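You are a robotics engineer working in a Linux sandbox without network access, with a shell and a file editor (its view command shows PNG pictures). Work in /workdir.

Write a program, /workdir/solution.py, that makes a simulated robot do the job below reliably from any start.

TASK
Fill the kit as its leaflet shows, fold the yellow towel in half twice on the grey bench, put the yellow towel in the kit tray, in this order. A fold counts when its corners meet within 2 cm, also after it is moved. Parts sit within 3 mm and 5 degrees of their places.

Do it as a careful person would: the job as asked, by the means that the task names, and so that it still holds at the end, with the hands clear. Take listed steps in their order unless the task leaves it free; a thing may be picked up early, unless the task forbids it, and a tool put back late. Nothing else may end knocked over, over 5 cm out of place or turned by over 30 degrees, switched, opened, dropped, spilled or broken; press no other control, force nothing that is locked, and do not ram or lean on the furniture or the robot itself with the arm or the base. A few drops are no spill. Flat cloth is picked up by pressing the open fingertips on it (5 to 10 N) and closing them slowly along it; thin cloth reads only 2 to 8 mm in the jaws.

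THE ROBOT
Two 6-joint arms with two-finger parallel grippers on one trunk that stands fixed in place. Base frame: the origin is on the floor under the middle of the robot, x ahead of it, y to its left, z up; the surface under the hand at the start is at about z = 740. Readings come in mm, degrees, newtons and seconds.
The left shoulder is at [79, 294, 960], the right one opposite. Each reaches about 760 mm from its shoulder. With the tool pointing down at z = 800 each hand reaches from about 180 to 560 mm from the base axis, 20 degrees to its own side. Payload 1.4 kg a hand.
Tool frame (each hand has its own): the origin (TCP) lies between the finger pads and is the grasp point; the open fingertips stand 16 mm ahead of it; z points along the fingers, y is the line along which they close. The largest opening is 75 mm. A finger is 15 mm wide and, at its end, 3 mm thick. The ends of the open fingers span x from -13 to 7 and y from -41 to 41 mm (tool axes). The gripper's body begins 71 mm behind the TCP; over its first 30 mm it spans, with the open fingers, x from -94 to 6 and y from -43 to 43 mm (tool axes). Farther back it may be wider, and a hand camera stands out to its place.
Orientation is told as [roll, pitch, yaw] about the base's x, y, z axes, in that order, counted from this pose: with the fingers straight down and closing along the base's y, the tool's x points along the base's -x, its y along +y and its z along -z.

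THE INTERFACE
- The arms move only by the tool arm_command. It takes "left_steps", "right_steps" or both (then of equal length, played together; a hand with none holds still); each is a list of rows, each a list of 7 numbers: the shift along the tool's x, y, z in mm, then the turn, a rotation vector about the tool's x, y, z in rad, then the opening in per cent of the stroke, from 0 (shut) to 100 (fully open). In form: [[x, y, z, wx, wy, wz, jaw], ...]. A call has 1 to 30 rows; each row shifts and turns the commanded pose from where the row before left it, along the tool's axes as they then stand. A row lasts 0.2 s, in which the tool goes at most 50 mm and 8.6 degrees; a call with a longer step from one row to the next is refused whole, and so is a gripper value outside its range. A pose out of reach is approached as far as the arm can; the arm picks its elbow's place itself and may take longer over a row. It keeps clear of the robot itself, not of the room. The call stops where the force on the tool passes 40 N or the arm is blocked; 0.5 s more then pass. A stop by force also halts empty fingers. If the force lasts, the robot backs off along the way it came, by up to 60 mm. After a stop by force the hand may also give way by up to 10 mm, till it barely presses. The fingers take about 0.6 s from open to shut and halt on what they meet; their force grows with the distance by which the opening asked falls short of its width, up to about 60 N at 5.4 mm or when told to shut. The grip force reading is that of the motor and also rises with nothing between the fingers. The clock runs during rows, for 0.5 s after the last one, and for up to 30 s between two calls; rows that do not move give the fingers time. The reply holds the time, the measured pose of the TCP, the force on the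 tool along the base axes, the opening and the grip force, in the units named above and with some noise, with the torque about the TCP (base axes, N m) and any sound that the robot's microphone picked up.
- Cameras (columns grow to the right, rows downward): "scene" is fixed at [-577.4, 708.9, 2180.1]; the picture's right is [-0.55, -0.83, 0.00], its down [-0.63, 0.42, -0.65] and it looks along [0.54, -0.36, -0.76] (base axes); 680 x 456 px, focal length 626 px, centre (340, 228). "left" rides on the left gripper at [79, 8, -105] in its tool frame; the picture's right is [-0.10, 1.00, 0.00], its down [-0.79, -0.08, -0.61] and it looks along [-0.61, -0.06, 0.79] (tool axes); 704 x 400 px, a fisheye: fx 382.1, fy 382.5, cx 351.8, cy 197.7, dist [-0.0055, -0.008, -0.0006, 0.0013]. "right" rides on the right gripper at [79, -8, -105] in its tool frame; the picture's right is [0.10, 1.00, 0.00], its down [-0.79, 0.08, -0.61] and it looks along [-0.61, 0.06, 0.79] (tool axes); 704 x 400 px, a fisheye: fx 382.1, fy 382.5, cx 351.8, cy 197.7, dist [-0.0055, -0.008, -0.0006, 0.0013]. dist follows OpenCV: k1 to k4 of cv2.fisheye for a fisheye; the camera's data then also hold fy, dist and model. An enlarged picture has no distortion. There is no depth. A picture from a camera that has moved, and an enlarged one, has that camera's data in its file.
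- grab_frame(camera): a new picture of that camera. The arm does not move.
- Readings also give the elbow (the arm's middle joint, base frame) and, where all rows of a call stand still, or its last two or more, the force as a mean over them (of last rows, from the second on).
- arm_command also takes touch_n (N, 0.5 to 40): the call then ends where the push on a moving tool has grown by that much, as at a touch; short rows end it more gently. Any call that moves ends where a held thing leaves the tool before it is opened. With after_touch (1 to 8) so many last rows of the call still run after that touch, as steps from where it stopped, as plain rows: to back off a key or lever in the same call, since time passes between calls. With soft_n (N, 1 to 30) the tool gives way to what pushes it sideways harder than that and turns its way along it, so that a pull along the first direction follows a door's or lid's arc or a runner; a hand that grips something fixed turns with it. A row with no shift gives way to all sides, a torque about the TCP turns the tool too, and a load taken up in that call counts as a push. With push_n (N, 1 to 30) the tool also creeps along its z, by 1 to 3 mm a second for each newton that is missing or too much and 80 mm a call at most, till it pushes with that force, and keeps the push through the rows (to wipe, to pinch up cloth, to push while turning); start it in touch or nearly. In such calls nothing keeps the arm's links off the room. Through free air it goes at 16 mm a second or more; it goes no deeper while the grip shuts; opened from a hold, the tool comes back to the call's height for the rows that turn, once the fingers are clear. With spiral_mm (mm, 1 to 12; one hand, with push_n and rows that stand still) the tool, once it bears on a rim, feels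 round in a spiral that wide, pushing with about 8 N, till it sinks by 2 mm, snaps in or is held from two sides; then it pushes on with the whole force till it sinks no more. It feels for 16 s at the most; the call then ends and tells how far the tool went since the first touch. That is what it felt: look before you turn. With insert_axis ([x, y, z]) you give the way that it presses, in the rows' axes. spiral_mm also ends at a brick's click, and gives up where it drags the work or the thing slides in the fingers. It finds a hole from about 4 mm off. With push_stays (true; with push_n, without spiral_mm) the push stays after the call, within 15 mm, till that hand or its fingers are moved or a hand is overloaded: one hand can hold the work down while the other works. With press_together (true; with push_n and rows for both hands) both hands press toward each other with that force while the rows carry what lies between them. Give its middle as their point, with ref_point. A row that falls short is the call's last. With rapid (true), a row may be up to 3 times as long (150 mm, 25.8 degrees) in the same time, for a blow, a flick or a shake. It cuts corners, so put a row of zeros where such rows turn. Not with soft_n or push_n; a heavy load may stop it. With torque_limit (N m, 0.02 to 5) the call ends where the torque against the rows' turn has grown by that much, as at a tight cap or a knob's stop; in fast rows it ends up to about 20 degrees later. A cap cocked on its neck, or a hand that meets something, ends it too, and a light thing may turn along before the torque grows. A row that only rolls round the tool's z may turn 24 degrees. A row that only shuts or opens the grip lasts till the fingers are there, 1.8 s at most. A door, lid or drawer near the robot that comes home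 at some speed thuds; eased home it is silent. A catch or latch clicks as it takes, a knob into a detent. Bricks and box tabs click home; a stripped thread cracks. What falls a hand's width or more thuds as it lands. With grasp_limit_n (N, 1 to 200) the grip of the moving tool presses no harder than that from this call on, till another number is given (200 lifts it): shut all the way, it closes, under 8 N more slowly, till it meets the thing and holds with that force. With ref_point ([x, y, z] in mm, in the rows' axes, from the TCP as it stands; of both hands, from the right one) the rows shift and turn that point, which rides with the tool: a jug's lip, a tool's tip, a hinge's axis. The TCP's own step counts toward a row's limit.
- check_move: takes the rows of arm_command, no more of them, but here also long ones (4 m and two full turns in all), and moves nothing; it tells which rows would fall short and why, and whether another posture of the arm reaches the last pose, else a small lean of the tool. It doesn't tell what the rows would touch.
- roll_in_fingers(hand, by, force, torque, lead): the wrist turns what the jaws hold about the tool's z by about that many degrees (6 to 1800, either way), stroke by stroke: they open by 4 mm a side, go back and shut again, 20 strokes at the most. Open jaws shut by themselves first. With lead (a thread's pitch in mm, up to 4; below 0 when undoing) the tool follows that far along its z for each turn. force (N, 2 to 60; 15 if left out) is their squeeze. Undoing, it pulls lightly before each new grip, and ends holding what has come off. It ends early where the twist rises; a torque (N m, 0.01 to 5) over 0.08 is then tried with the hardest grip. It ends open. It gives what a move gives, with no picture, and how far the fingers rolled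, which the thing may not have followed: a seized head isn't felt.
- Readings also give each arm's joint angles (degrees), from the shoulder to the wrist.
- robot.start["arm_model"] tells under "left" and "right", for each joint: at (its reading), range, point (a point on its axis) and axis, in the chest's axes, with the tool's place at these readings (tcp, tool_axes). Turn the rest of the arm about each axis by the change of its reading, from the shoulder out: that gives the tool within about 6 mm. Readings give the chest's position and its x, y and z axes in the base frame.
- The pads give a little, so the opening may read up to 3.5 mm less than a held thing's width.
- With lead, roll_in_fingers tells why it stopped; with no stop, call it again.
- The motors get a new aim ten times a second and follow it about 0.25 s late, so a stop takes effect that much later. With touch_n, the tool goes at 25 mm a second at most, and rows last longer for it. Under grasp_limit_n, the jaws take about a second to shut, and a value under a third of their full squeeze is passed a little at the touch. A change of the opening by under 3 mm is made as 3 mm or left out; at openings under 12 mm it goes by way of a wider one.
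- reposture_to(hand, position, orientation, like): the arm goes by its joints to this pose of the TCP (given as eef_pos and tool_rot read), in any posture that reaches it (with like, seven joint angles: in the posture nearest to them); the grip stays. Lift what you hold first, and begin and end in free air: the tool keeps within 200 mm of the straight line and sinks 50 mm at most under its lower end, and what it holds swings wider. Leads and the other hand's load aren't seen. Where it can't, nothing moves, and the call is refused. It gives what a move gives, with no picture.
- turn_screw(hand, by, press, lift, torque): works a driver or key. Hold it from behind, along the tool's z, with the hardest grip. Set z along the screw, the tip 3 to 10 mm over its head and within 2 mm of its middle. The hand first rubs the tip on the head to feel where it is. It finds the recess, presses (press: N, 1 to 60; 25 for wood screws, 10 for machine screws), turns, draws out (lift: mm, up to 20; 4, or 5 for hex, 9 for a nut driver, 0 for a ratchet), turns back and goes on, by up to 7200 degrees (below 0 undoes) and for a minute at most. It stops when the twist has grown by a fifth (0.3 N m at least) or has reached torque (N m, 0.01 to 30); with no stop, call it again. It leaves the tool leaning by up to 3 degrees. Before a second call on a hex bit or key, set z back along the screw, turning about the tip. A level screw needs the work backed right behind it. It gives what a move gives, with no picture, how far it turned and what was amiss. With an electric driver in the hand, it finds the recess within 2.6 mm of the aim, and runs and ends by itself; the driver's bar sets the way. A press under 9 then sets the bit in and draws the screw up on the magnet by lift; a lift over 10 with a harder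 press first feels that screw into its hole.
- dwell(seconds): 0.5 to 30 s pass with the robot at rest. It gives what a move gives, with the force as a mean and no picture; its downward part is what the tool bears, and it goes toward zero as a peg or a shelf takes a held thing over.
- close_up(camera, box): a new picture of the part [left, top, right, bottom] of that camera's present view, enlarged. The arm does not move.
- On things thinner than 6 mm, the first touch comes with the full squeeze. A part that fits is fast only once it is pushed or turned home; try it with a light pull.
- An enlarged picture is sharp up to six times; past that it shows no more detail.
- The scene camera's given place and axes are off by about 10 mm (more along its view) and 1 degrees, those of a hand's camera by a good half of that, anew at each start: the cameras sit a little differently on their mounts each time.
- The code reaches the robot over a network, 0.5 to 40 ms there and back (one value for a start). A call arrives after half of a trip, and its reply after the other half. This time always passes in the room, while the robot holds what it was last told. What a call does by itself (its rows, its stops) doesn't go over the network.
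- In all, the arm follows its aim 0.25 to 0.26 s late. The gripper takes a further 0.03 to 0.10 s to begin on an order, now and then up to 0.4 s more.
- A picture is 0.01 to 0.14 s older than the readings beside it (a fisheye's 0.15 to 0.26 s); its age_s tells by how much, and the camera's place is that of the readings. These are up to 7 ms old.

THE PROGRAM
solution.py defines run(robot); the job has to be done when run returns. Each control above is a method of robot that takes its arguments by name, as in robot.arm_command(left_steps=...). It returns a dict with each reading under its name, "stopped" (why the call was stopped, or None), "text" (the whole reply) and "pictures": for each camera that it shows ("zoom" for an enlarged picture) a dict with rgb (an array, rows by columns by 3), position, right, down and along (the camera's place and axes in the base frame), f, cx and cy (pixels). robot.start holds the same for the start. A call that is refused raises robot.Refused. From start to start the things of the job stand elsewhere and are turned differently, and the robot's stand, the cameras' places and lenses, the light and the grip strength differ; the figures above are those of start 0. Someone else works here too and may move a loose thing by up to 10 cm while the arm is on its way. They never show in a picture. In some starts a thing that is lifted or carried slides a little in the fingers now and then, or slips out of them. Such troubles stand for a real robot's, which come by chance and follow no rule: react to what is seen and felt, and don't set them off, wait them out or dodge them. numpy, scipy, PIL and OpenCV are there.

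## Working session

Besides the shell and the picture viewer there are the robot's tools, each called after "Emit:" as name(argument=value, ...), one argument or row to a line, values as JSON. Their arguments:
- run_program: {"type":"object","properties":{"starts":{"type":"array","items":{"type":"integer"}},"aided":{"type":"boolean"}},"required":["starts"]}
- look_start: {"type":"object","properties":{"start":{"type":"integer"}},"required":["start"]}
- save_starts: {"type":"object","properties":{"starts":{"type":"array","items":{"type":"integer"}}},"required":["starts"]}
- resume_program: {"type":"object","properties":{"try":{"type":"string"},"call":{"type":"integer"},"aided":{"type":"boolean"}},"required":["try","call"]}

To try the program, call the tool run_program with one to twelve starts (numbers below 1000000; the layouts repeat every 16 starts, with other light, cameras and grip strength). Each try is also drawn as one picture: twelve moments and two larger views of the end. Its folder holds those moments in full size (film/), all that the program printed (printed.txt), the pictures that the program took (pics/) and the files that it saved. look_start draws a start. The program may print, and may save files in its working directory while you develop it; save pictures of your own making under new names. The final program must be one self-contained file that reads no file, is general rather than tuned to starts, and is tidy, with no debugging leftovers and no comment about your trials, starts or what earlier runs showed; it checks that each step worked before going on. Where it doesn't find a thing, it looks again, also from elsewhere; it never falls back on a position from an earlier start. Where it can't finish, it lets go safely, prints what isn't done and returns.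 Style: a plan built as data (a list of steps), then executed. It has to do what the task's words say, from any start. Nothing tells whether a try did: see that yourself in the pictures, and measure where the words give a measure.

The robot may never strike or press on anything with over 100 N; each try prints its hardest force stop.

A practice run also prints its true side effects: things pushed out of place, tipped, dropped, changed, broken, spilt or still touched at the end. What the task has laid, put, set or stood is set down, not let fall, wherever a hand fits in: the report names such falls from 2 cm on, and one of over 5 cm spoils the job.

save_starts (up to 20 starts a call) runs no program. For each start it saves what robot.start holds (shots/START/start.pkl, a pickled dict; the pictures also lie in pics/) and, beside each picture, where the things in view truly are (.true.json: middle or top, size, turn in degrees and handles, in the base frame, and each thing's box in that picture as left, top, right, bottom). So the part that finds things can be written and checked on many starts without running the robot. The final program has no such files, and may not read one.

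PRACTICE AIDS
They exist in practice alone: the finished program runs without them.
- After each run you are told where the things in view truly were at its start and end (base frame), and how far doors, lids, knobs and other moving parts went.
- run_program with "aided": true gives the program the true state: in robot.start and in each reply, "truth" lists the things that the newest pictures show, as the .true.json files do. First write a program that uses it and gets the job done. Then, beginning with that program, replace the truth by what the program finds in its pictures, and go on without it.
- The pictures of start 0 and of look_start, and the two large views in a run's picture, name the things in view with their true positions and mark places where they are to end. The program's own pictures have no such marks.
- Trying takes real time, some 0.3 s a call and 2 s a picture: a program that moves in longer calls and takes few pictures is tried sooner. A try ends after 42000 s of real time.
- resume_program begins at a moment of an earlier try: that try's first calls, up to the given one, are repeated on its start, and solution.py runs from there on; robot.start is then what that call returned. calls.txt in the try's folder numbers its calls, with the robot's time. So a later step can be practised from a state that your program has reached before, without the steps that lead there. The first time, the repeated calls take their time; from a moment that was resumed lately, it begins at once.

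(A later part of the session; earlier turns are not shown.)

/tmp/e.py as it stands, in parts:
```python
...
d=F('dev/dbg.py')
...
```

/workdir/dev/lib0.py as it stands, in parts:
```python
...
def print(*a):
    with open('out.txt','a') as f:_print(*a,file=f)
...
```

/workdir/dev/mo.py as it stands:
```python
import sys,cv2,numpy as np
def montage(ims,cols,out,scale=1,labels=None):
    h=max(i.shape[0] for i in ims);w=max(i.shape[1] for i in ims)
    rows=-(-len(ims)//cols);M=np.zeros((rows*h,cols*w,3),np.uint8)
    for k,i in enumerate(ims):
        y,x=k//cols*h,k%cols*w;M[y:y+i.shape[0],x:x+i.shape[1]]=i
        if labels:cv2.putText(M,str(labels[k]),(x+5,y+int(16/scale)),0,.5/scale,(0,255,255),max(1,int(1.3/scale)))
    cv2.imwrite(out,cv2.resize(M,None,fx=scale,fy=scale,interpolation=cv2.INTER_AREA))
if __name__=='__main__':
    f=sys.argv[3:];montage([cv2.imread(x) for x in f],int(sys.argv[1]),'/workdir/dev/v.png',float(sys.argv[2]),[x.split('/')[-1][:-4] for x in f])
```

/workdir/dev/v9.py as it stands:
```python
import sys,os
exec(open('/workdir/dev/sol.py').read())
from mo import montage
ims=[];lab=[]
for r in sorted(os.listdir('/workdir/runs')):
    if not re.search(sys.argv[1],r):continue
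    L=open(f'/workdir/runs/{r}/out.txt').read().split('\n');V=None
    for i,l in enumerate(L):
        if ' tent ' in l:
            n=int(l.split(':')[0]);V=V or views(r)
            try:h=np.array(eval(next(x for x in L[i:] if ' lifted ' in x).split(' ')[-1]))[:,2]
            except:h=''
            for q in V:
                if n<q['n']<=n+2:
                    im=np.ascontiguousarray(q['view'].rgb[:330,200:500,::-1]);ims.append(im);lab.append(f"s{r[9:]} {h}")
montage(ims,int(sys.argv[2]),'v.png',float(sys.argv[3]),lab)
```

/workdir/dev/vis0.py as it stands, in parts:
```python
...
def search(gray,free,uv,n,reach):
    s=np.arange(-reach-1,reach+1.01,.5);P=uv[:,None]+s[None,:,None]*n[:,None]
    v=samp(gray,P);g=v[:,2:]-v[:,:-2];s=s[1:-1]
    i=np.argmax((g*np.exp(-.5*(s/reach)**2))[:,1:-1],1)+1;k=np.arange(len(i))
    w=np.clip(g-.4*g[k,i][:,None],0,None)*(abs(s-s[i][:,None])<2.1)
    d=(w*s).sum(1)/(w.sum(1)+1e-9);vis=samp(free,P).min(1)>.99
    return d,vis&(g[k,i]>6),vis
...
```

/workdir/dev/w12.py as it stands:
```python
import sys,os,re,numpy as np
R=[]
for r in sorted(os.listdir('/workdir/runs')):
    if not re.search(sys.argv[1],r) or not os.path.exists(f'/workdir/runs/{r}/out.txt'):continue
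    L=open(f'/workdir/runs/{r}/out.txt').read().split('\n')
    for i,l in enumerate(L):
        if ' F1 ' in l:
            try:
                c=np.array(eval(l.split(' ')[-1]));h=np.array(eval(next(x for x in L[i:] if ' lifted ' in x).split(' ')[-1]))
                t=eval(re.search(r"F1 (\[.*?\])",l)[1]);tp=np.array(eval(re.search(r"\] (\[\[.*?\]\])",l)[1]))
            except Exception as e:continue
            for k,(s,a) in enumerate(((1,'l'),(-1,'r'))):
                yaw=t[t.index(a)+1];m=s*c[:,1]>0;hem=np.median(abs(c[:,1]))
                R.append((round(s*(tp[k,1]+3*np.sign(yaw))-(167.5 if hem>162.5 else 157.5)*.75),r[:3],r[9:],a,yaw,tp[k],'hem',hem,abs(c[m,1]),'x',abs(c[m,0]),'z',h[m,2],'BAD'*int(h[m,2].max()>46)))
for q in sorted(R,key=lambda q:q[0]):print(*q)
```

```bash
cd /workdir/dev && python3 w12.py '^169' | cut -c1-220; cd ..; for s in 78 98; do echo == $s; grep -A16 -m1 " tent " runs/169_start$s/out.txt | cut -c1-210; done; echo == 84;  grep -A22 -m1 " F2 " runs/169_start84/out.txt | cut -c1-210
```

```text
-260 169 75 r 93 [  7. 131.   4.] hem 166.5 [169 161] x [135 138] z [28 29] 
-258 169 84 r 89 [  4. 129.   4.] hem 168.0 [168 162] x [139 133] z [31 32] 
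-256 169 81 r 89 [ -6. 127.  13.] hem 167.5 [169 163] x [133 133] z [32 40] 
-248 169 84 l 89 [   2. -125.    7.] hem 168.0 [170 168] x [134 144] z [31 31] 
-246 169 81 l 89 [   1. -123.   10.] hem 167.5 [167 168] x [130 141] z [31 30] 
-242 169 75 l 93 [  -3. -119.    8.] hem 166.5 [171 164] x [130 143] z [38 39] 
-5 169 83 l 87 [ -6. 118.  10.] hem 166.5 [168 171] x [138 133] z [34 31] 
-2 169 83 r 87 [  -5. -127.   12.] hem 166.5 [165 163] x [133 141] z [31 36] 
-2 169 98 l -32 [  0. 119.  12.] hem 155.5 [151 154] x [147 155] z [21 24] 
0 169 78 l 91 [ -3. 115.   7.] hem 156.5 [153 148] x [158 134] z [29 53] BAD
1 169 86 l 89 [  3. 124.   7.] hem 167.5 [167 168] x [142 130] z [32 34] 
1 169 86 r 89 [   3. -130.    8.] hem 167.5 [169 164] x [134 139] z [33 31] 
1 169 98 r -32 [   4. -116.    7.] hem 155.5 [169 157] x [142 140] z [44 38] 
2 169 78 r 91 [   2. -123.    7.] hem 156.5 [160 168] x [139 130] z [43 43] 
2 169 79 r 90 [   0. -123.   15.] hem 157.0 [157 160] x [147 152] z [29 27] 
4 169 79 l 90 [ -0. 119.  11.] hem 157.0 [157 155] x [145 150] z [29 28] 
== 78
545: tent [[-4., 116., 2.], [-4., -123., -1.]] [[-158,158,1],[-148,-155,13],[147,-162,1],[144,154,1]]
549: pinch 'r', 2.6 'l', 14.0
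550: wad 11.6
550: F1 ['r', 91, 6, 0, 'l', 91, 0, 0] [[-3., 115., 7.], [2., -123., 7.]] [[-158,153,1],[-139,-160,13],[130,-168,1],[134,148,1]]
551: lifted ['l', 92, 1, 0, 'r', 91, 5, -1] [[0., 121., 186.], [-0., -123., 186.]] [[-17,157,29],[-13,-156,43],[9,-155,43],[-17,151,53]]
553: bar [[-1., 120., 160.], [-0., -124., 163.]] [[-7,157,1],[-29,-153,19],[1,-153,16],[-10,156,28]]
553: hung 11.6/29.0N z160 2.6/13.3N z163 [[134,220,1],[112,-90,19],[142,-90,16],[131,219,28]]
554: laid 10.8/29.0N z9 2.6/13.5N z10 [[72,219,1],[60,-97,1],[61,-90,8],[48,223,2]]
558: free 0.0/42.6N z108 0.0/42.2N z109 [[72,219,1],[61,-97,1],[61,-90,8],[48,223,2]]
559: CP next 14 fold_once t 1378.0 2276
563: shape 0.5 [-18. 65.] -1 [166. 317.] 7 [2, 4, 4, -2] [[72,219,1],[61,-97,1],[61,-90,8],[48,223,2]]
565: CP next 15 check_fold t 1391.7 2289
565: F2 ['r', -1, 15, 0] [[87,156,1],[82,-160,1],[82,-153,8],[63,160,2]]
574: press [2. 0.4 -0.3]
575: pinch 'r', 2.8
577: ridge [-108. -1. 35.] [[21,157,1],[21,-160,1],[22,-153,6],[-5,158,1]]
586: shape 0.46 [-70. 62.] 2 [165. 300.] 15 [6, 8, 3, 2] [[6,221,1],[0,-96,1],[1,-89,6],[-20,223,1]]
== 98
473: tent [[-1., 124., 1.], [3., -115., 2.]] [[-147,-166,1],[-147,154,1],[157,153,1],[150,-156,12]]
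477: pinch 'r', 2.3 'l', 2.3
477: F1 ['r', -32, 0, 0, 'l', -32, 12, 0] [[0., 119., 12.], [4., -116., 7.]] [[-142,-169,1],[-147,151,1],[155,154,1],[140,-157,12]]
478: lifted ['l', -33, 11, 15, 'r', -32, 1, 8] [[-4., 121., 184.], [-0., -121., 184.]] [[5,-176,44],[-2,141,21],[8,147,24],[39,-144,38]]
480: bar [[-3., 121., 163.], [-0., -121., 163.]] [[-69,-152,34],[12,141,2],[19,147,6],[49,-146,23]]
480: hung 2.3/11.8N z163 2.3/11.7N z163 [[218,283,34],[21,514,2],[20,523,6],[279,384,23]]
481: laid 2.3/12.2N z10 2.3/11.8N z7 [[207,238,1],[-21,453,1],[-32,456,2],[197,288,15]]
485: free 0.0/35.4N z109 0.0/35.2N z107 [[208,239,1],[-21,453,1],[-32,456,2],[198,290,12]]
486: CP next 14 fold_once t 1185.8 1800
492: shape 0.49 [45. 299.] 56 [166. 320.] 25 [7, 33, 3, 3] [[208,239,1],[-21,453,1],[-32,456,2],[198,290,12]]
493: FAIL check the first fold the towel's corners do not meet
494: CP next 10 check_fold t 1208.2 1818
497: shape 0.49 [49. 301.] 57 [166. 320.] 27 [5, 26, 3, 3] [[208,239,1],[-21,453,1],[-32,456,2],[198,290,12]]
497: pair [154. 289. -29. 409.] 219 237 ['r', 135, 0, 0, 'l', -21, 30, 0]
503: press [-4.5 -1.4 -2.5] [0.4 1.3 -1.]
504: STOP stopped in row 12 left hand: the held thing left the tool; the commanded pose is now the measured one
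505: pinch 'r', 3.8 'l', 4.9
== 84
433: F2 ['r', 0, 15, 0] [[78,167,1],[75,164,4],[80,-165,2],[78,-166,1]]
440: press [3.4 -0. -2.2]
441: STOP stopped in row 10 right hand: the held thing left the tool; the commanded pose is now the measured one
442: pinch 'r', 3.9
444: ridge [-105. 1. 36.] [[41,141,1],[39,137,4],[47,-136,2],[46,-137,1]]
451: shape 0.42 [-19. 122.] 1 [156. 286.] 9 [5, 3, 3, 3] [[60,262,1],[58,258,4],[68,-15,2],[67,-16,1]]
452: CP next 16 raise_ridge t 978.3 1467
460: pinch 'r', 4.2
460: grip ['r', 1, 16, 0] [17. 2. 12.] [[80,135,1],[78,131,3],[88,-124,2],[87,-125,1]]
462: lifted ['r', 1, 15, -1] [[559., 187., 204.], [-0., 3., 177.]] [[16,-50,31],[18,-58,41],[-16,-91,66],[-7,-80,53]]
464: bar [[596., 268., 204.], [-1., 1., 159.]] [[17,-48,12],[22,-55,22],[-12,-90,48],[-6,-79,34]]
464: hung 0.0/36.2N z204 4.2/10.8N z159 [117,101,12] [[7,5,10],[42,-29,36],[31,-23,22]] SPREAD 62
465: laid 0.0/36.1N z204 4.5/12.1N z17 [122,25,2] [[2,-4,2],[35,-39,-1],[22,-19,-1]] SPREAD 52
471: CP next 17 fold_again t 1020.2 1549
475: shape 0.16 [61. -24.] 90 [91. 172.] 12 [1, 16, 4, -4] [123,24,1] [[1,-5,2],[34,-37,0],[21,-18,0]] SPREAD 50
479: FAIL check the second fold the towel's corners do not meet
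481: CP next 10 check_stack t 1040.1 1614
485: shape 0.27 [57. -65.] 88 [173. 166.] 12 [7, 11, 4, 5] [123,24,1] [[1,-5,2],[34,-37,0],[21,-18,0]] SPREAD 50
485: trail ['l', 55, -9, 0] [-19.4 22.3] -45
491: press [-3.5 -0.4 -0.7]
492: STOP stopped in row 9 left hand: the held thing left the tool; the commanded pose is now the measured one
493: pinch 'l', 10.5
494: wad 8.4
```

```bash
cd /workdir/dev && python3 v9.py '^169' 4 0.42 | tail -3
```

```text
(no output)
```

View /workdir/dev/v.png

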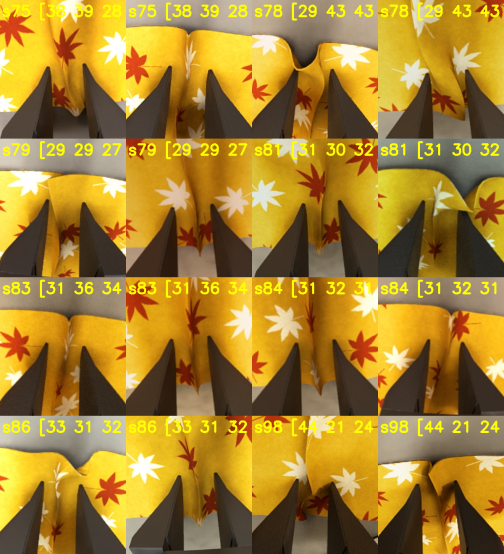

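```bash
cd /workdir && cat > dev/w15.py <<'EOF'
import sys,os,re,numpy as np
for r in sorted(os.listdir('/workdir/runs')):
    if not re.search(sys.argv[1],r) or not os.path.exists(f'/workdir/runs/{r}/out.txt'):continue
    o=None
    for l in open(f'/workdir/runs/{r}/out.txt'):
        w=l.split()
        if len(w)<2:continue
        if w[1]=='F2':
            if o:print(*o)
            o=[r.replace('_start','/'),w[0]];c0=np.array(eval(w[-1])) if w[-1][:2]=='[[' else None;o.append('W%d'%np.ptp(c0[:,1]) if c0 is not None else '')
        elif o is None:continue
        elif w[1]=='press':o.append('pr'+''.join(l.split(' ',2)[2].strip().replace(' ',',')))
        elif w[1]=='pinch':o.append('p'+w[-1])
        elif w[1]=='ridge' and c0 is not None:
            c=np.array(eval(w[-1]));L=c0[:,1]>0;d=c-c0;o.append('moved L%s R%s'%(d[L,:2].mean(0).round().astype(int).tolist(),d[~L,:2].mean(0).round().astype(int).tolist()))
        elif w[1]=='shape':o.append(re.search(r'\] -?\d+ (\[.*?\] \d+)',l).group(1))
        elif w[1]=='lifted':o.append(w[-1])
        elif w[1]=='laid':o.append('e'+w[-1]);print(*o);o=None
        elif w[1]=='FAIL':print(*o,'FAIL');o=None
EOF
python3 dev/w15.py '^1(5[5-9]|6)' | cut -c1-200
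```

```text
157/12 292: W335 p5.3 moved L[-28, -36] R[-27, 32] [159. 281.] 13 p4.4 [[-4,-69,50],[0,-66,40],[1,-69,37],[11,-70,45]] e22
158/1 346: W332 pr[6.3,-3.6,-3.1] p4.1 moved L[-36, -32] R[-28, 29] [154. 282.] 14 p5.5 [[-6,-75,41],[9,-63,32],[14,-61,34],[22,-64,41]] e19
158/10 387: W336 pr[-1.,0.5,1.5] p4.6 moved L[-27, -38] R[-25, 38] [159. 276.] 7 p7.4 [[-25,-63,35],[-16,-62,39],[9,-71,37],[12,-69,46]] e17
158/11 310: W316 pr[3.9,0.1,-1.7] p5.1 moved L[-39, -28] R[-42, 22] [168. 264.] 25 p4.8 [[18,-67,39],[-30,-64,38],[-15,-73,34],[2,-71,37]] e37
158/12 401: W329 pr[3.1,-1.2,-2.4] p7.0 moved L[-24, -33] R[-25, 33] [160. 281.] 12 p5.8 [[-22,-69,47],[-4,-70,39],[12,-65,42],[16,-54,39]] e31
158/14 320: W332 pr[3.1,1.2,0.5] p3.9 moved L[-30, -35] R[-28, 34] [160. 278.] 14 p3.9 FAIL
158/3 457: W330 pr[3.2,-0.7,0.8] p2.4 moved L[-41, -19] R[-36, 22] [154. 289.] 9 p3.2 FAIL
158/6 299: W337 pr[4.,1.9,-2.1] p5.9 moved L[-32, -28] R[-33, 30] [156. 281.] 6 p4.4 [[-17,-72,43],[-6,-70,35],[0,-68,38],[5,-70,39]] e46
158/7 310: W336 pr[0.7,-1.6,-1.8] p4.4 moved L[-32, -36] R[-28, 31] [159. 282.] 15 p4.6 [[-11,-71,42],[-2,-69,32],[5,-68,29],[13,-67,37]] e25
159/11 301: W316 pr[1.7,-1.,-1.6] p5.1 moved L[-39, -34] R[-38, 26] [167. 259.] 14 p5.1 [[17,-66,34],[-24,-63,35],[-12,-64,28],[7,-61,28]] e14
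159/12 360: W334 pr[1.5,0.8,-2.2] p5.1 moved L[-33, -36] R[-30, 36] [160. 282.] 9 p4.8 [[-24,-60,38],[-7,-55,34],[-3,-56,31],[8,-57,41]] e18
159/13 518: W335 pr[2.,1.4,-1.5] p4.6 moved L[-30, -38] R[-28, 32] [159. 278.] 11 p4.3 [[7,-59,28],[15,-63,33],[-11,-68,37],[-10,-56,30]] e21
159/14 344: W332 pr[4.,-1.2,0.2] p5.5 moved L[-34, -34] R[-28, 32] [157. 279.] 15 p3.9 [[-10,-57,35],[7,-50,41],[11,-59,28],[29,-53,44]] e25
159/15 374: W333 pr[3.2,-0.8,-2.1] p6.7 moved L[-31, -36] R[-30, 30] [160. 280.] 11 p4.7 [[-14,-61,31],[1,-58,28],[3,-60,23],[5,-54,29]] e17
159/4 423: W332 pr[0.5,-2.2,-1.5] p4.6 moved L[-34, -31] R[-32, 30] [160. 284.] 10 p4.3 [[-15,-65,40],[-15,-51,30],[2,-56,28],[5,-55,32]] e23
159/6 337: W331 pr[1.7,-2.2,-1.3] p4.8 moved L[-36, -27] R[-32, 28] [160. 285.] 13 p13.0 FAIL
159/7 373: W324 pr[1.,0.3,-1.] p4.4 moved L[-40, -26] R[-32, 30] [167. 264.] 7 p3.6 [[38,-53,36],[-14,-63,46],[-7,-48,22],[25,-46,30]] e59
160/0 438: W336 pr[1.2,0.5,-1.5] p4.6 moved L[-25, -32] R[-26, 34] [157. 283.] 15 p4.6 [[-21,-61,44],[-14,-57,29],[-5,-58,31],[-2,-33,52]] e29
165/33 455: W336 pr[1.8,0.6,-1.1] p4.0 moved L[-32, -32] R[-29, 34] [161. 282.] 18 p4.0 [[-7,-61,33],[7,-56,27],[9,-60,28],[21,-63,43]] e19
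165/35 641: W335 pr[2.6,-1.3,-2.9] p4.7 moved L[-28, -28] R[-28, 31] [156. 283.] 8 p4.7 [[-14,-63,44],[3,-60,35],[5,-62,35],[6,-58,44]] e21
165/36 598: W316 pr[2.,0.6,-2.7] p5.0 moved L[-38, -31] R[-40, 30] [167. 259.] 11 p4.8 [[17,-63,40],[-8,-63,45],[-8,-65,33],[-2,-64,34]] e25
165/38 518: W347 pr[2.,0.3,-1.6] p4.2 moved L[-33, -33] R[-27, 34] [156. 286.] 11 p5.7 [[-16,-49,37],[0,-55,30],[5,-62,32],[14,-62,49]] e18
165/40 590: W334 pr[1.3,-1.,-1.5] p3.8 moved L[-30, -33] R[-31, 29] [158. 283.] 8 p4.2 [[-12,-54,29],[-19,-63,39],[13,-59,37],[-9,-52,32]] e25
165/41 623: W345 pr[-0.5,-2.6,-0.8] p15.5 moved L[-46, -30] R[-29, 34] [157. 281.] 10 p11.5 [[-20,-57,35],[-19,-53,31],[1,-49,33],[-10,-55,47]] e22
165/42 684: W318 pr[0.1,-0.5,-0.9] p5.6 moved L[-36, -31] R[-36, 32] [165. 260.] 12 p5.3 [[32,-52,37],[-26,-59,40],[-11,-58,29],[16,-60,31]] e18
165/45 669: W335 pr[1.3,-2.2,-0.1] p5.5 moved L[-35, -37] R[-30, 32] [156. 280.] 13 p4.8 [[1,-62,29],[-10,-59,33],[14,-63,34],[-1,-48,30]] e21
165/46 657: W336 pr[3.4,1.6,-1.5] p4.2 moved L[-29, -32] R[-30, 36] [159. 279.] 17 p3.9 [[-27,-58,43],[-11,-61,31],[-2,-61,31],[17,-65,46]] e24
167/64 529: W341 pr[0.7,1.4,-1.6] p5.6 moved L[-34, -33] R[-34, 27] [160. 289.] 13 p4.5 [[-12,-63,32],[-13,-62,37],[19,-61,34],[-9,-53,36]] e22
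167/68 439: W339 pr[3.7,-0.1,-2.8] p7.5 moved L[-29, -33] R[-30, 33] [157. 281.] 8 p4.4 [[-14,-53,31],[-3,-51,27],[5,-56,26],[5,-60,38]] e12
167/69 387: W334 pr[3.,0.4,-0.5] p5.9 moved L[-29, -34] R[-29, 37] [156. 278.] 12 p4.5 [[-19,-57,36],[-1,-59,26],[0,-64,29],[3,-58,34]] e30
167/72 471: W334 pr[1.6,-1.5,-0.3] p5.0 moved L[-30, -32] R[-32, 31] [156. 279.] 12 p4.1 [[13,-62,29],[33,-57,47],[-9,-72,42],[9,-58,30]] e27
167/74 558: W334 pr[2.3,-0.9,-0.5] p6.8 moved L[-30, -30] R[-34, 29] [161. 288.] 11 p4.7 [[-16,-66,35],[-10,-60,27],[10,-55,27],[16,-59,31]] e18
169/75 443: W332 pr[4.3,0.1,-1.9] p4.2 moved L[-34, -31] R[-34, 30] [159. 283.] 13 p4.8 [[-14,-64,35],[-5,-61,31],[-1,-62,27],[9,-58,36]] e18
169/78 565: W320 pr[2.,0.4,-0.3] p2.8 moved L[-67, 0] R[-60, 0] [165. 300.] 15 FAIL
169/79 494: W315 pr[-0.,-4.2,-1.3] p5.2 moved L[-40, -33] R[-35, 26] [167. 258.] 22 p5.5 [[20,-59,35],[-23,-60,38],[-13,-61,30],[13,-56,31]] e23
169/81 464: W338 pr[-0.3,0.3,-2.6] p7.0 moved L[-26, -32] R[-26, 34] [158. 282.] 8 p5.0 [[-1,-64,34],[-10,-67,38],[25,-61,43],[0,-58,36]] e12
169/83 712: W336 pr[4.2,-0.8,-0.7] p4.2 moved L[-35, -32] R[-32, 35] [157. 279.] 7 p4.0 [[-10,-62,47],[0,-52,36],[9,-51,36],[12,-63,50]] e23
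169/84 433: W333 pr[3.4,-0.,-2.2] p3.9 moved L[-36, -26] R[-32, 29] [156. 286.] 9 p4.2 [[16,-50,31],[18,-58,41],[-16,-91,66],[-7,-80,53]] e52
169/86 575: W336 pr[0.1,-2.6,0.] p5.0 moved L[-30, -34] R[-34, 30] [160. 282.] 14 p5.0 [[-9,-58,27],[-11,-58,39],[27,-57,37],[5,-56,27]] e22
```

```bash
cd /workdir && awk -F: '$1+0>=395' runs/169_start82/out.txt | grep -vE "hung|laid|open|free|stroked|brushed|press|CP|bar " | cut -c1-230 | head -50; tail -12 runs/169_start82/out.txt | cut -c1-200; echo; awk -F: '$1+0>=285 && $1+0<=342' runs/169_start76/out.txt | cut -c1-200 | head -40
```

```text
398: RESYNC 24.54, 2.79
401: shape 0.72 [83. 337.] -111 [266. 290.] 27 [7, -12, 5, 4] [[3,518,1],[284,386,1],[179,169,2],[-110,266,1]]
401: slacks [71.5 48.8] [-12, -14, -14, -13]
401: smooth ['r', 27, 18, 0, 'l', 27, 42, 0] 77 [-59. -54. -25. 50.] 28, 28
417: shape 0.94 [52. 323.] -115 [326. 305.] 11 [-2, 8, -7, 10] [[-12,549,1],[266,400,1],[126,107,4],[-150,257,1]]
417: slacks [-2.7 24.8] [-13, -15, -15, -12]
417: smooth ['l', -71, 6, 0, 'r', 49, 39, 0] 31 [-37. 14. 2. -5.] 28, 28
418: RESYNC 39.62, 5.36
427: FAIL smooth the towel the hands did not get where they were sent
438: shape 0.95 [76. 339.] -117 [323. 311.] 21 [4, -3, 4, 0] [[13,559,1],[296,421,1],[146,134,7],[-135,262,2]]
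438: pair [-90. 275. 123. 176.] 235 65 ['l', -17, 15, 0, 'r', -13, 0, 0]
445: STOP stopped in row 11 left hand: the held thing left the tool; the commanded pose is now the measured one
446: pinch 'l', 2.8 'r', 2.5
448: taut 260.49 242.17
448: release ['l', -26, 9, 0, 'r', -22, 0, 0]
460: shape 0.8 [-17. 319.] 74 [290. 314.] 55 [[-122,506,1],[182,422,1],[71,119,3],[-177,289,17]]
461: slacks [27.6 71.3] [-8, -17, -14, 3]
461: smooth ['r', 30, 33, 0, 'l', -70, 0, 0] 77 [66. -52. -31. -11.] 28, 44
478: shape 0.71 [-26. 312.] 63 [247. 301.] 19 [-10, -9, 19, 6] [[-105,481,1],[175,379,1],[57,126,2],[-213,276,8]]
478: slacks [71.4 62.4] [-10, -12, -9, -12]
478: smooth ['r', 25, 0, 0, 'l', 25, 30, 0] 77 [15. -32. 53. 70.] 28, 28
496: shape 0.85 [7. 294.] 63 [323. 299.] 57 [[-49,525,1],[221,375,1],[71,80,2],[-158,293,1]]
496: slacks [-5.5 71.4] [-14, -12, -14, -9]
496: smooth ['r', 52, 30, 0, 'l', -78, 0, 0] 77 [25. -7. -53. -11.] 28, 28
517: shape 0.97 [14. 311.] 56 [328. 314.] 9 [2, 2, 0, 12] [[-16,547,1],[243,370,1],[57,93,5],[-200,275,4]]
517: slacks [0.1 13.] [-13, -14, -12, -6]
517: smooth ['r', 42, 30, 0, 'l', -78, 0, 0] 19 [3. -2. -19. 8.] 28, 28
536: shape 0.98 [13. 316.] 55 [330. 314.] 7 [7, -1, 3, 8] [[-12,551,1],[246,369,1],[51,100,5],[-210,279,3]]
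536: slacks [7. 3.4] [-8, -16, -14, -4]
541: real time 1856
    r = func(a, **kwargs)
    result = _quantile(arr,
                       quantiles=q,
    ...<2 lines>...
                       out=out,
                       weights=wgt)
    slices_having_nans = np.isnan(arr[-1, ...])
                                  ~~~^^^^^^^^^
IndexError: index -1 is out of bounds for axis 0 with size 0
541: real time 1856

287: free 0.0/40.0N z106 0.0/40.3N z114 [[88,221,1],[65,-8,1],[-164,128,1],[26,236,1]]
292: shape 0.66 [39. 155.] 145 [291. 274.] 49 [[88,221,1],[65,-8,1],[-164,128,1],[26,236,1]]
293: CP next 10 mark t 592.4 882
293: pair [-109. 137. 86. 32.] 221 62 ['l', -20, 48, 0, 'r', -16, 0, 0]
296: REACH ["left hand o: row 3 row 3: the arm would meet the robot's body; short by 14.0 mm and 2.0 degrees"]
297: REACH ["left hand o: row 1 row 1: the arm would meet the robot's body; short by 19.0 mm and 2.0 degrees"]
298: REACH ["left hand o: row 1 row 1: the arm would meet the robot's body; short by 6.0 mm and 0.0 degrees"]
299: REACH ["left hand o: row 1 row 1: the arm would meet the robot's body; short by 5.0 mm and 0.0 degrees"]
300: REACH ["left hand o: row 1 row 1: the arm would meet the robot's body; short by 5.0 mm and 0.0 degrees"]
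301: REACH ["left hand o: row 1 row 1: the arm would meet the robot's body; short by 8.0 mm and 0.0 degrees"]
303: REACH ['right hand n: row 12 row 12: joint 4 at its end 1 is at the shoulder; short by 8.0 mm and 0.0 degrees']
303: press [-16.8 82. -76.1] [-117.3 -195.8 -223.7]
304: pinch 'l', 0.0 'r', 0.0
307: REACH ["left hand o: row 1 row 1: the arm would meet the robot's body; short by 6.0 mm and 1.0 degrees"]
309: REACH ["left hand o: row 1 row 1: the arm would meet the robot's body; short by 20.0 mm and 2.0 degrees"]
310: REACH ["left hand o: row 1 row 1: the arm would meet the robot's body; short by 4.0 mm and 0.0 degrees"]
311: REACH ["left hand o: row 1 row 1: the arm would meet the robot's body; short by 36.0 mm and 0.0 degrees"]
312: REACH ["left hand o: row 1 row 1: the arm would meet the robot's body; short by 49.0 mm and 0.0 degrees"]
313: REACH ["left hand o: row 1 row 1: the arm would meet the robot's body; short by 4.0 mm and 0.0 degrees"]
314: REACH ["left hand o: row 1 row 1: the arm would meet the robot's body; short by 38.0 mm and 0.0 degrees"]
315: REACH ["left hand o: row 1 row 1: the arm would meet the robot's body; short by 50.0 mm and 0.0 degrees"]
316: REACH ["left hand o: row 1 row 1: the arm would meet the robot's body; short by 4.0 mm and 0.0 degrees"]
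317: REACH ["left hand o: row 1 row 1: the arm would meet the robot's body; short by 40.0 mm and 0.0 degrees"]
318: REACH ["left hand o: row 1 row 1: the arm would meet the robot's body; short by 48.0 mm and 0.0 degrees"]
319: REACH ["left hand o: row 1 row 1: the arm would meet the robot's body; short by 8.0 mm and 0.0 degrees"]
320: REACH ['right hand n: row 8 row 8: joint 4 at its end 1 is at the shoulder; short by 5.0 mm and 0.0 degrees']
321: STOP stopped in row 10 right hand: the force on the tool passed its limit at 50 N the readings are from after the stop; the commanded pose is now the measured one
321: press [-9.8 84.2 -78.8] [87. -163.3 -18.5]
322: pinch 'l', 0.0 'r', 0.0
325: REACH ["left hand o: row 1 row 1: the arm would meet the robot's body; short by 8.0 mm and 1.0 degrees"]
327: REACH ["left hand o: row 1 row 1: the arm would meet the robot's body; short by 20.0 mm and 2.0 degrees"]
328: REACH ["left hand o: row 1 row 1: the arm would meet the robot's body; short by 3.0 mm and 0.0 degrees"]
329: REACH ["left hand o: row 1 row 1: the arm would meet the robot's body; short by 49.0 mm and 0.0 degrees"]
330: REACH ["left hand o: row 1 row 1: the arm would meet the robot's body; short by 4.0 mm and 0.0 degrees"]
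331: REACH ["left hand o: row 1 row 1: the arm would meet the robot's body; short by 47.0 mm and 0.0 degrees"]
332: REACH ["left hand o: row 1 row 1: the arm would meet the robot's body; short by 5.0 mm and 0.0 degrees"]
333: REACH ["left hand o: row 1 row 1: the arm would meet the robot's body; short by 50.0 mm and 0.0 degrees"]
334: REACH ["left hand o: row 1 row 1: the arm would meet the robot's body; short by 8.0 mm and 0.0 degrees"]
335: REACH ["left hand o: row 1 row 1: the arm would meet the robot's body; short by 5.0 mm and 1.0 degrees"]
335: press [-9.7 84.2 -78.8] [88.9 -157.4 -7.6]
```

```bash
cd /workdir && sed -n '/^class Arm/,$p' src/a_base.py
```

```text
class Arm:
    """Kinematics of one arm, with the errors of its readings as learnt from its camera.

    Angles are those of the six moving joints in radians, counted from a straight, level arm.
    """

    JOINTS = [0, 1, 3, 4, 5, 6]
    # Expected size of the errors: stand (mm, degrees), joints 2 to 6, camera mount, sag.
    ERROR_SIZE = np.array([60, 60, 4, 0.5, 0.5, 10, 0.5, 0.7, 3, 3, 3, 6, 6, 6, 0.5, 0.5, 0.5,
                           0.4, 0.4, 0.4, 0.3])
    USUAL_SAG = np.array([0.4, -0.2, 0.9, 0.4])
    STIFFNESS = np.array([80, 80, 80, 10, 10, 10]) * 1000.0
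    FRICTION = np.radians([0.15, 0.4, 0.35, 0.28, 0.1, 0.2])
    # Balls (tool frame x, y, z, radius) that the robot keeps off its own body.
    GUARD = np.array([[x, side * y, z, radius] for side in (-1, 1) for x, y, z, radius in (
        (-9, 3, 4, 32), (-80, 27, -65, 27), (-5, 35, -58, 21), (-94, 18, -97, 8),
        (91, 9, -127, 12), (-45, 0, -168, 35))])
    # Radii of the same balls, of the wrist's two motors and of the arm behind them, that the two arms keep apart.
    BALL_RADII = np.array([15, 9, 9, 12, 17, 43] * 2 + [55, 53] + [40] * 4 + [55] * 3)

    def __init__(self, hand, start):
        model = start["arm_model"][hand]
        chest = np.array(start["chest position"])
        points = np.array(model["point"])[self.JOINTS] + chest
        tool = pose(model["tcp"] + chest, turn(turn_vector(np.array(model["tool_axes"]).T)))
        wrist = points[5] + tool[:3, 2] * ((points[4] - points[5]) @ tool[:3, 2])
        self.hand = hand
        self.pivot = raised(points[0], points[1][2])
        self.links = length(np.diff([self.pivot, *points[1:4], wrist], axis=0))
        self.wrist = apply(inverse(tool), wrist)
        mirrored = -np.sign(model["axis"][0][2])
        travel = np.radians(np.array(model["range"]).T - model["at"])[:, self.JOINTS]
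        self.limits = self.inverse_kinematics(tool) + np.sort(travel * [mirrored, 1, 1, 1, mirrored, mirrored], 0)
        self.lens = View(start["pictures"][hand])
        self.jaw = STROKE
        self.note(start)
        self.forget_command()
        self.read_mount = inverse(self.read_tool) @ self.lens.read_frame
        self.rough_stand = pose(-BENCH_HEIGHT * UP)
        self.set_errors(np.zeros(len(self.ERROR_SIZE)))
        self.calibrated = False

    def note(self, reply):
        if self.hand + "_eef_pos" in reply:
            axes = Rotation.from_euler("xyz", reply[self.hand + "_tool_rot"], degrees=True).as_matrix()
            self.read_tool = pose(reply[self.hand + "_eef_pos"], axes @ FINGERS_DOWN)
            self.width, self.squeeze = reply[self.hand + "_width"], reply[self.hand + "_grip_force"]

    def forget_command(self):
        self.command, self.lead = self.read_tool, np.zeros(6)

    def rows_through(self, tools, openings):
        """Command rows through these poses, one each; every joint is led by as much as friction holds it back."""
        commands, last = [self.command], self.inverse_kinematics(self.command) - self.lead
        for angles in self.allowed(self.angles_for(np.array(tools))):
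            self.lead, last = np.clip(self.lead + 4 * (angles - last), -self.FRICTION, self.FRICTION), angles
            command = self.forward_kinematics(angles + self.lead)
            commands.append(blend(commands[-1], command, 1 / max(1, *np.divide(gap(commands[-1], command), LONGEST_ROW))))
        self.command = commands[-1]
        steps = inverse(commands[:-1]) @ commands[1:]
        jaws = np.broadcast_to(openings, len(tools)) * 100 / STROKE
        rows = np.c_[steps[:, :3, 3], turn_vector(steps[:, :3, :3]), np.clip(jaws, 0, 100)]
        return np.where(abs(rows) < 1e-8, 0, rows)

    def set_errors(self, errors):
        self.errors = errors
        self.stand = self.rough_stand @ pose(self.pivot) @ twist(errors[:6]) @ pose(-self.pivot)
        self.offsets = np.radians(np.r_[0, errors[6:11]])
        self.mount = self.read_mount @ twist(errors[11:17])
        self.sag = np.radians(self.USUAL_SAG + errors[17:])

    def inverse_kinematics(self, tool):
        wrist = tool[..., :3, :3] @ self.wrist + tool[..., :3, 3] - self.pivot
        azimuth = np.arctan2(wrist[..., 1], wrist[..., 0])
        axes = turn(-azimuth[..., None] * UP) @ tool[..., :3, :3] @ FINGERS_DOWN
        pitch = np.arctan2(axes[..., 0, 2], axes[..., 2, 2]) + np.pi / 2
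        offset, upper, fore, hand = self.links
        out = length(wrist[..., :2]) - offset - hand * np.cos(pitch)
        down = -wrist[..., 2] - hand * np.sin(pitch)
        elbow = np.arccos(np.clip((out ** 2 + down ** 2 - upper ** 2 - fore ** 2) / (2 * upper * fore), -1, 1))
        shoulder = np.arctan2(down, out) - np.arctan2(fore * np.sin(elbow), upper + fore * np.cos(elbow))
        return np.stack([-azimuth, shoulder, elbow, pitch - shoulder - elbow,
                         -np.arcsin(np.clip(axes[..., 1, 2], -1, 1)),
                         np.arctan2(axes[..., 1, 0], axes[..., 1, 1])], -1)

    def forward_kinematics(self, angles):
        slopes = np.cumsum(angles[..., 1:4], -1)
        out, down = self.links[0] + np.cos(slopes) @ self.links[1:], np.sin(slopes) @ self.links[1:]
        wrist = np.stack([out * np.cos(angles[..., 0]), -out * np.sin(angles[..., 0]), -down], -1)
        hand = Rotation.from_euler("YXZ", np.concatenate([slopes[..., 2:] - np.pi / 2, angles[..., 4:]], -1))
        axes = turn(-angles[..., :1] * UP) @ hand.as_matrix() @ FINGERS_DOWN
        return pose(self.pivot + wrist - axes @ self.wrist, axes)

    def deviation(self, angles):
        """True joint angles less the read ones."""
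        levers = np.cos(np.cumsum(angles[..., 1:4], -1))
        side, pitch = angles[..., 4], angles[..., 1:4].sum(-1)
        loads = np.stack([levers @ [1, 0.7, 0.3] - 1, levers[..., 1:] @ [1, 0.4] - 1,
                          levers[..., 2] * (0.4 + 0.6 * np.cos(side)), -np.sin(side) * np.sin(pitch)], -1)
        result = np.zeros_like(angles) + self.offsets
        result[..., 1:5] += self.sag * loads
        return result

    def true_pose(self, read_tool):
        angles = self.inverse_kinematics(read_tool)
        return self.stand @ self.forward_kinematics(angles + self.deviation(angles))

    def angles_for(self, tool):
        """The joint readings at which the tool truly has this pose."""
        angles = self.inverse_kinematics(inverse(self.stand) @ tool)
        return angles - self.deviation(angles - self.deviation(angles))

    def allowed(self, angles):
        """The nearest angles that keep off the joints' ends and off a stretched elbow."""
        return np.clip(angles, self.limits[0] + np.radians([1, 1, 22, 1, 1, 1]), self.limits[1] - np.radians(1))

    def slack(self, tool):
        """Degrees left to the nearest joint limit or to a stretched elbow; negative out of reach."""
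        angles = self.angles_for(np.asarray(tool))
        room = np.minimum(angles - self.limits[0], self.limits[1] - angles).min(-1)
        return np.degrees(np.minimum(room, angles[..., 2] - np.radians(16)))

    def platform_room(self, points):
        """Distance of points from the robot's own platform, as seen from above."""
        x, y, _ = np.moveaxis(apply(inverse(self.stand), points), -1, 0)
        return outside(x - 158, abs(y) - 432)

    def sees_past_platform(self, eyes, points):
        """Whether the platform leaves the lines of sight from these eyes to these points free."""
        shares = (np.clip((z - points[..., 2:]) / (eyes - points)[..., 2:], 0, 1) for z in (55, 121))
        return np.all([self.platform_room(points + share * (eyes - points)) > 0 for share in shares], 0)

    def body_room(self, tool):
        """Distance of the hand from the robot's own platform, shoulders and mast."""
        balls = apply_each(tool, self.GUARD[:, :3])
        x, y, z = np.moveaxis(apply(inverse(self.stand), balls), -1, 0)
        platform = outside(self.platform_room(balls), abs(z - 828) - 33)
        shoulders = outside(np.hypot(x - 60, abs(y) - 300) - 55, abs(z - 920) - 60)
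        return (np.min([platform, shoulders, np.hypot(x, y) - 60], 0) - self.GUARD[:, 3]).min(-1)

    def balls(self, tools):
        """The middles of the balls that cover the hand and the arm, for each tool pose."""
        angles = self.angles_for(tools)
        slopes = np.cumsum(angles[:, 1:4], -1)
        slopes = np.c_[slopes, slopes[:, 2] - np.pi / 2]
        stations = np.subtract.outer([4, 2.15, 1.8, 1.6, 1.4, 1.2, 1, 0.75, 0.5], np.arange(4))
        links = (np.r_[self.links[1:], 64] * np.clip(stations, 0, 1)).T
        out, down = self.links[0] + np.cos(slopes) @ links, np.sin(slopes) @ links
        forearm = np.stack([out * np.cos(angles[:, :1]), -out * np.sin(angles[:, :1]), -down], -1)
        return np.concatenate([apply_each(tools, self.GUARD[:, :3]), apply(self.stand, self.pivot + forearm)], 1)

    def preloaded(self, tool, force):
        """The pose to aim at so that the fingertips, held at `tool`, exert this force."""
        angles = self.angles_for(tool)
        tips = self.true_pose(self.forward_kinematics(angles + 1e-4 * np.eye(7, 6))) @ [0, 0, FINGERTIP, 1]
        torques = (tips[:6, :3] - tips[6, :3]) @ force / 1e-4
        return self.true_pose(self.forward_kinematics(angles + torques / self.STIFFNESS))

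    @property
    def tool(self):
        return self.true_pose(self.read_tool)

    @property
    def aim(self):
        """Where the tool was last sent."""
        return self.true_pose(self.forward_kinematics(self.inverse_kinematics(self.command) - self.lead))

    @property
    def shoulder(self):
        return apply(self.stand, self.pivot)

    def bearing(self, point):
        return heading(np.asarray(point)[..., :2] - self.shoulder[:2])

    def outline(self, opening):
        """Points on the outside of the hand and its camera, in the tool frame."""
        camera = self.mount[:3, 3] + np.array(list(itertools.product((-18, 22), (-20, 20), (-24, 8))))
        wrist = self.wrist + np.array(list(itertools.product((-55, 55), (-55, 55), (0,))))
        return np.vstack(gripper_hulls(opening) + [camera, wrist])

    def joint_path(self, tools):
        """Poses a row apart that lead through these poses with the joints turning evenly."""
        corners = self.allowed(self.angles_for(np.array(tools)))
        angles = np.vstack([np.linspace(*ends, 200) for ends in zip(corners, corners[1:])])
        fine = self.true_pose(self.forward_kinematics(angles))
        steps = inverse(fine[:-1]) @ fine[1:]
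        effort = np.cumsum(np.maximum(length(steps[:, :3, 3]) / 38, length(turn_vector(steps[:, :3, :3])) / 0.11))
        return fine[1:][np.searchsorted(effort, np.linspace(0, effort[-1], int(effort[-1]) + 2)[1:])]

    def calibrate(self, sightings):
        """Fit the errors to pairs of read and true camera poses; returns each pair's misfit."""
        read, true = (np.array(frames) for frames in zip(*sightings))
        if len(sightings) == 1:
            self.rough_stand = levelled(true[0]) @ inverse(levelled(read[0])) @ pose(-BENCH_HEIGHT * UP)
        ahead = pose([0, 0, 220])

        def misfits(errors):
            self.set_errors(errors)
            off = inverse(true @ ahead) @ self.true_pose(read @ inverse(self.read_mount)) @ self.mount @ ahead
            return np.c_[off[:, :3, 3] / 0.5, np.degrees(turn_vector(off[:, :3, :3])) / 0.15]

        def residuals(errors):
            return np.r_[misfits(errors).ravel(), errors / self.ERROR_SIZE]

        best = least_squares(residuals, self.errors, x_scale=self.ERROR_SIZE, method="lm", ftol=1e-4)
        return np.sqrt(np.mean(misfits(best.x) ** 2, 1))


def arms_apart(first, second):
    """The room between two arms, each given with its tool poses, for every pair of poses."""
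    ones, others = (arm.balls(tools) for arm, tools in (first, second))
    distances = length(ones[:, None, :, None] - others[:, None])
    return (distances - np.add.outer(Arm.BALL_RADII, Arm.BALL_RADII)).min((2, 3))


class Rig:
    """Moves the arms and takes pictures, all in the bench frame."""

    def __init__(self, robot):
        self.robot = robot
        self.left, self.right = self.arms = [Arm(hand, robot.start) for hand in HANDS]

    def other(self, arm):
        return self.right if arm is self.left else self.left

    def call(self, control, **arguments):
        reply = getattr(self.robot, control)(**arguments)
        for arm in self.arms:
            arm.note(reply)
        return reply

    def play(self, rows, **options):
        """Send rows for one or both arms; returns why they were stopped, if they were."""
        steps = {arm.hand + "_steps": values.tolist() for arm, values in rows.items()}
        reply = self.call("arm_command", **steps, **options)
        for arm, values in rows.items():
            arm.jaw = values[-1, 6] * STROKE / 100
        for arm in self.arms:
            if reply["stopped"] or re.search(f"{arm.hand} hand.*out of reach", reply["text"]):
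                arm.forget_command()
        return reply["stopped"]

    def follow(self, paths, openings=None, **options):
        """Take each arm through its poses, a row each; cloth that brushes off the fingers does not end the move."""
        done, count = 0, max(map(len, paths.values()))
        jaws = openings or {arm: [arm.jaw] * count for arm in paths}
        while done < count:
            part = slice(done, done + 30)
            stopped = self.play({arm: arm.rows_through(paths[arm][part], jaws[arm][part]) for arm in paths}, **options)
            loss = re.search(r"row (\d+).*left the tool", stopped or "")
            if stopped and not loss:
                return
            done += max(int(loss[1]) - 1, 1) if loss else 30

    def move(self, paths, step=39.0, rest=0, **options):
        """Take each arm in straight lines through its poses, the arms keeping time."""
        corners = {arm: [arm.aim, *path] for arm, path in paths.items()}
        fine = {arm: [] for arm in paths}
        for k in range(max(map(len, paths.values()))):
            spans = np.array([gap(*path[k:k + 2]) for path in corners.values()])
            count = max(1, int(np.ceil((spans / [step, 6.5]).max())))
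            for arm, path in corners.items():
                fine[arm] += [blend(*path[k:k + 2], (i + 1) / count) for i in range(count)]
        self.follow({arm: path + path[-1:] * rest for arm, path in fine.items()}, **options)

    def settle(self, goals, tolerance=1.5, tries=3):
        """Make up for what friction leaves undone."""
        for _ in range(tries):
            misses = {arm: (goal - arm.tool)[:3, 3] for arm, goal in goals.items()}
            SETTLE.append(round(float(max(map(length, misses.values()))), 1))
            if max(map(length, misses.values())) <= tolerance:
                return
            self.move({arm: [shifted(arm.aim, 0.7 * miss)] for arm, miss in misses.items()}, step=3, rest=1)

    def set_jaws(self, openings, **options):
        self.play({arm: np.array([[0] * 6 + [100 * openings[arm] / STROKE]] * 2) for arm in openings}, **options)

    def bear_down(self, arms, newtons):
        """Press on what the hands touch with this force."""
        self.move({arm: [arm.preloaded(arm.tool, -newtons * UP)] for arm in arms}, step=6, rest=1)

    def look(self, arm, at=None):
        """A picture from the hand's camera, enlarged round the points `at` if given."""
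        if at is None:
            picture = self.call("grab_frame", camera=arm.hand)["pictures"][arm.hand]
        else:
            pixels = arm.lens.pixels(apply(inverse(arm.tool @ arm.mount), at))
            low = np.clip(pixels.min(0), 0, arm.lens.size - 40)
            high = np.clip(pixels.max(0), low + 40, arm.lens.size)
            box = [int(value) for value in (*low, *high)]
            picture = self.call("close_up", camera=arm.hand, box=box)["pictures"]["zoom"]
        view = View(picture)
        view.frame = arm.tool @ arm.mount @ inverse(arm.read_tool @ arm.read_mount) @ view.read_frame
        free = arm.sees_past_platform(view.eye, view.onto(grid([0, 0], view.size, 4), 0))
        view.clear = cv2.resize(np.float32(free.T), view.size)
        for hull in gripper_hulls(arm.width):
            view.hide(apply(arm.tool, hull), view.focal[0] * (0.02 if arm.calibrated else 0.06))
        return view
```

```bash
cd /workdir && sed -n 293,306p runs/169_start76/calls.txt | cut -c1-420
```

```text
293 592.4 s dwell
294 596.9 s arm_command
295 601.2 s arm_command
296 602.4 s arm_command
297 603.1 s arm_command
298 603.8 s arm_command
299 604.5 s arm_command
300 605.4 s arm_command
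301 606.1 s arm_command
302 612.6 s arm_command
303 615.5 s arm_command
304 621.8 s arm_command
305 621.8 s grab_frame
306 621.8 s grab_frame
```

```bash
cd /workdir && sed -n '/^class Workplace/,/^def /p' src/c_cell.py; grep -h "would meet the robot's body" runs/16[5-9]*/out.txt | wc -l; grep -c "would meet the robot's body" runs/16[5-9]*/out.txt | grep -v ":0"
```

```text
class Workplace(Rig):
    """The robot together with what it knows of the bench."""

    def __init__(self, robot):
        super().__init__(robot)
        self.tray = np.eye(4)
        self.leaflet = None
        self.orders = []
        self.parts = {}
        self.filled = set()
        self.towel = None
        self.towel_size = None
        self.towel_trailing = 0.0
        self.hangings = 0
        self.towel_area = raised(grid([-170, 170], [150, 550], 30)).reshape(-1, 3)
        self.random = np.random.default_rng(0)

    @property
    def taken(self):
        return [order.place for order in self.filled]

    @property
    def facing(self):
        return heading(self.right.stand[:3, 0])

    def expect_towel(self, frame, low, high):
        self.towel_trailing = heading(frame[:3, 0])
        self.towel_area = apply(frame, raised(grid(low, high, 30))).reshape(-1, 3)

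    def leaflet_room(self, points):
        """Distance of points from the leaflet; till it is found, from all the space behind the tray."""
        if self.leaflet is None:
            return TRAY_HALF[0] + 0.25 * points[..., 2] - points[..., 0]
        foot, half_width = self.leaflet
        x, y, z = np.moveaxis(apply(inverse(foot), points), -1, 0)
        lean = np.radians(LEAFLET_LEAN)
        return outside(z * np.sin(lean) - x * np.cos(lean), abs(y) - half_width, z - LEAFLET_HEIGHT)

    def tray_room(self, points):
        x, y, z = np.moveaxis(apply(inverse(self.tray), points), -1, 0)
        beyond = outside(abs(x) - TRAY_HALF[0], abs(y) - TRAY_HALF[1])
        walls = np.minimum(abs(beyond + TRAY_WALL / 2), abs(x - FOAM_END - TRAY_WALL / 2)) - TRAY_WALL / 2
        return np.min([outside(beyond, z - TRAY_FLOOR), outside(beyond, x - FOAM_END, z - FOAM_TOP),
                       outside(np.maximum(beyond, walls), z - TRAY_RIM)], 0)

    @staticmethod
    def drawn_in(arm, bearing, z=200.0):
        return pose(raised(arm.shoulder[:2] + 300 * toward(bearing), z), hand_axes(bearing))

    def route(self, arm, goal, floor):
        """A way to the pose through free air above `floor`, with the hand drawn in if need be."""
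        first, last = (at_height(tool, max(tool[2, 3], floor)) for tool in (arm.tool, goal))
        bearings = [arm.bearing(tool[:3, 3]) for tool in (first, last)]
        near, far = (self.drawn_in(arm, bearing, floor + 20) for bearing in bearings)
        high = [self.drawn_in(arm, bearing) for bearing in bearings]
        routes, other = [], self.other(arm)
        for detour in ([], [near], [far], high[:1], high[1:], high):
            path = arm.joint_path([first, *detour, last])
            path[:, 2, 3] = np.maximum(path[:, 2, 3], floor)
            room = np.min([self.leaflet_room(apply_each(path, arm.outline(arm.width))).min(1) - 45,
                           arm.body_room(path) - 5, arms_apart((arm, path), (other, other.tool[None]))[:, 0] - 25], 0)
            routes.append((np.maximum(-room, 0).max() + 4 * len(routes), [first, *path, goal]))
        return min(routes, key=lambda route: route[0])[1]

    def swing(self, arm, goal, floor=110.0):
        """Go to a pose through free air; returns whether the hand got there."""
        for extra in (0, 0, 50):
            self.move({arm: self.route(arm, goal, floor + extra)}, rest=2)
            if gap(arm.tool, goal)[0] < 14:
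                return True
            log('RESYNC', gap(arm.tool, goal))
            arm.forget_command()
        return False

    def reach(self, arm, goal, floor=110.0):
        if not self.swing(arm, goal, floor):
            raise Failure(f"the {arm.hand} hand did not get where it was sent")

    def outward(self, arm, tool, distance):
        """The pose shifted to the arm's own side."""
        return shifted(tool, distance * unit(arm.shoulder - self.other(arm).shoulder))

    def parking(self, arm):
        return self.drawn_in(arm, self.facing + (65 if arm is self.left else -65), 220)

    def is_parked(self, arm):
        return gap(arm.tool, self.parking(arm))[0] < 40

    def park(self, arm):
        """Fold the arm away to its own side."""
        if not self.is_parked(arm):
            self.reach(arm, self.parking(arm))

    def lookouts(self, arm, count=30000):
        """A random choice of tool poses in free air from which the camera can look round."""
        bearing = np.radians(self.random.uniform(-110, 110, count))
        reach, z = self.random.uniform(170, 620, count), self.random.uniform(110, 400, count)
        places = np.c_[arm.pivot[:2] + reach[:, None] * toward(np.degrees(bearing)), BENCH_HEIGHT + z]
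        wrists = self.random.uniform([-65, -45, -110], [20, 45, 110], (count, 3))
        axes = turn(bearing[:, None] * UP) @ Rotation.from_euler("YXZ", wrists, degrees=True).as_matrix()
        tools = arm.stand @ pose(places, axes @ FINGERS_DOWN)
        tools = tools[arm.slack(tools) > 5]
        points = apply_each(tools, arm.outline(arm.width))
        free = (points[..., 2] > 90) & (self.leaflet_room(points) > 45)
        tools, other = tools[free.all(1) & (arm.body_room(tools) > 35)], self.other(arm)
        return tools[arms_apart((arm, tools), (other, other.tool[None]))[:, 0] > 50]

    @staticmethod
    def in_sight(arm, tools, points, border=12):
        """For each tool pose, which of the points its camera would have in plain view."""
        lens, cameras = arm.lens, tools @ arm.mount
        lens.frame, lens.clear = arm.mount, np.ones_like(lens.clear)
        for hull in gripper_hulls(arm.width):
            lens.hide(hull, border + 8)
        pixels = lens.pixels(apply_each(inverse(cameras), points))
        inside = ((pixels > border) & (pixels < lens.size - border)).all(-1)
        columns, rows = np.moveaxis(np.clip(pixels, 0, lens.size - 1).astype(int), -1, 0)
        return inside & (lens.clear[rows, columns] > 0) & arm.sees_past_platform(cameras[:, None, :3, 3], points)

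    def face(self, arm, points, border=20, within=400, normal=UP, steepness=0.7):
        """Take the camera to where it sees most of the points, and squarely; returns which it sees."""
        tools = self.lookouts(arm)
        sight = (tools @ arm.mount)[:, None, :3, 3] - points
        squareness = unit(sight) @ normal
        seen = self.in_sight(arm, tools, points, border) & (length(sight) < within) & (squareness > steepness)
        effort = length(arm.angles_for(tools) - arm.angles_for(arm.tool))
        best = np.argmax((seen * (1 + squareness)).mean(1) - 0.02 * effort)
        if seen[best].any():
            self.swing(arm, tools[best])
            self.call("dwell", seconds=0.5)
        return seen[best]

    def survey(self, arm, points, most, **wishes):
        """Pictures that between them show the points."""
        for _ in range(most):
            seen = self.face(arm, points, **wishes)
            if seen.any():
                yield self.look(arm)
            if seen.all() or not seen.any():
                return
            points = points[~seen]


def find_tray(work):
78
runs/165_start45/out.txt:1
runs/167_start68/out.txt:1
runs/167_start73/out.txt:1
runs/167_start74/out.txt:16
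runs/168_start82/out.txt:3
runs/169_start76/out.txt:55
runs/169_start86/out.txt:1
```

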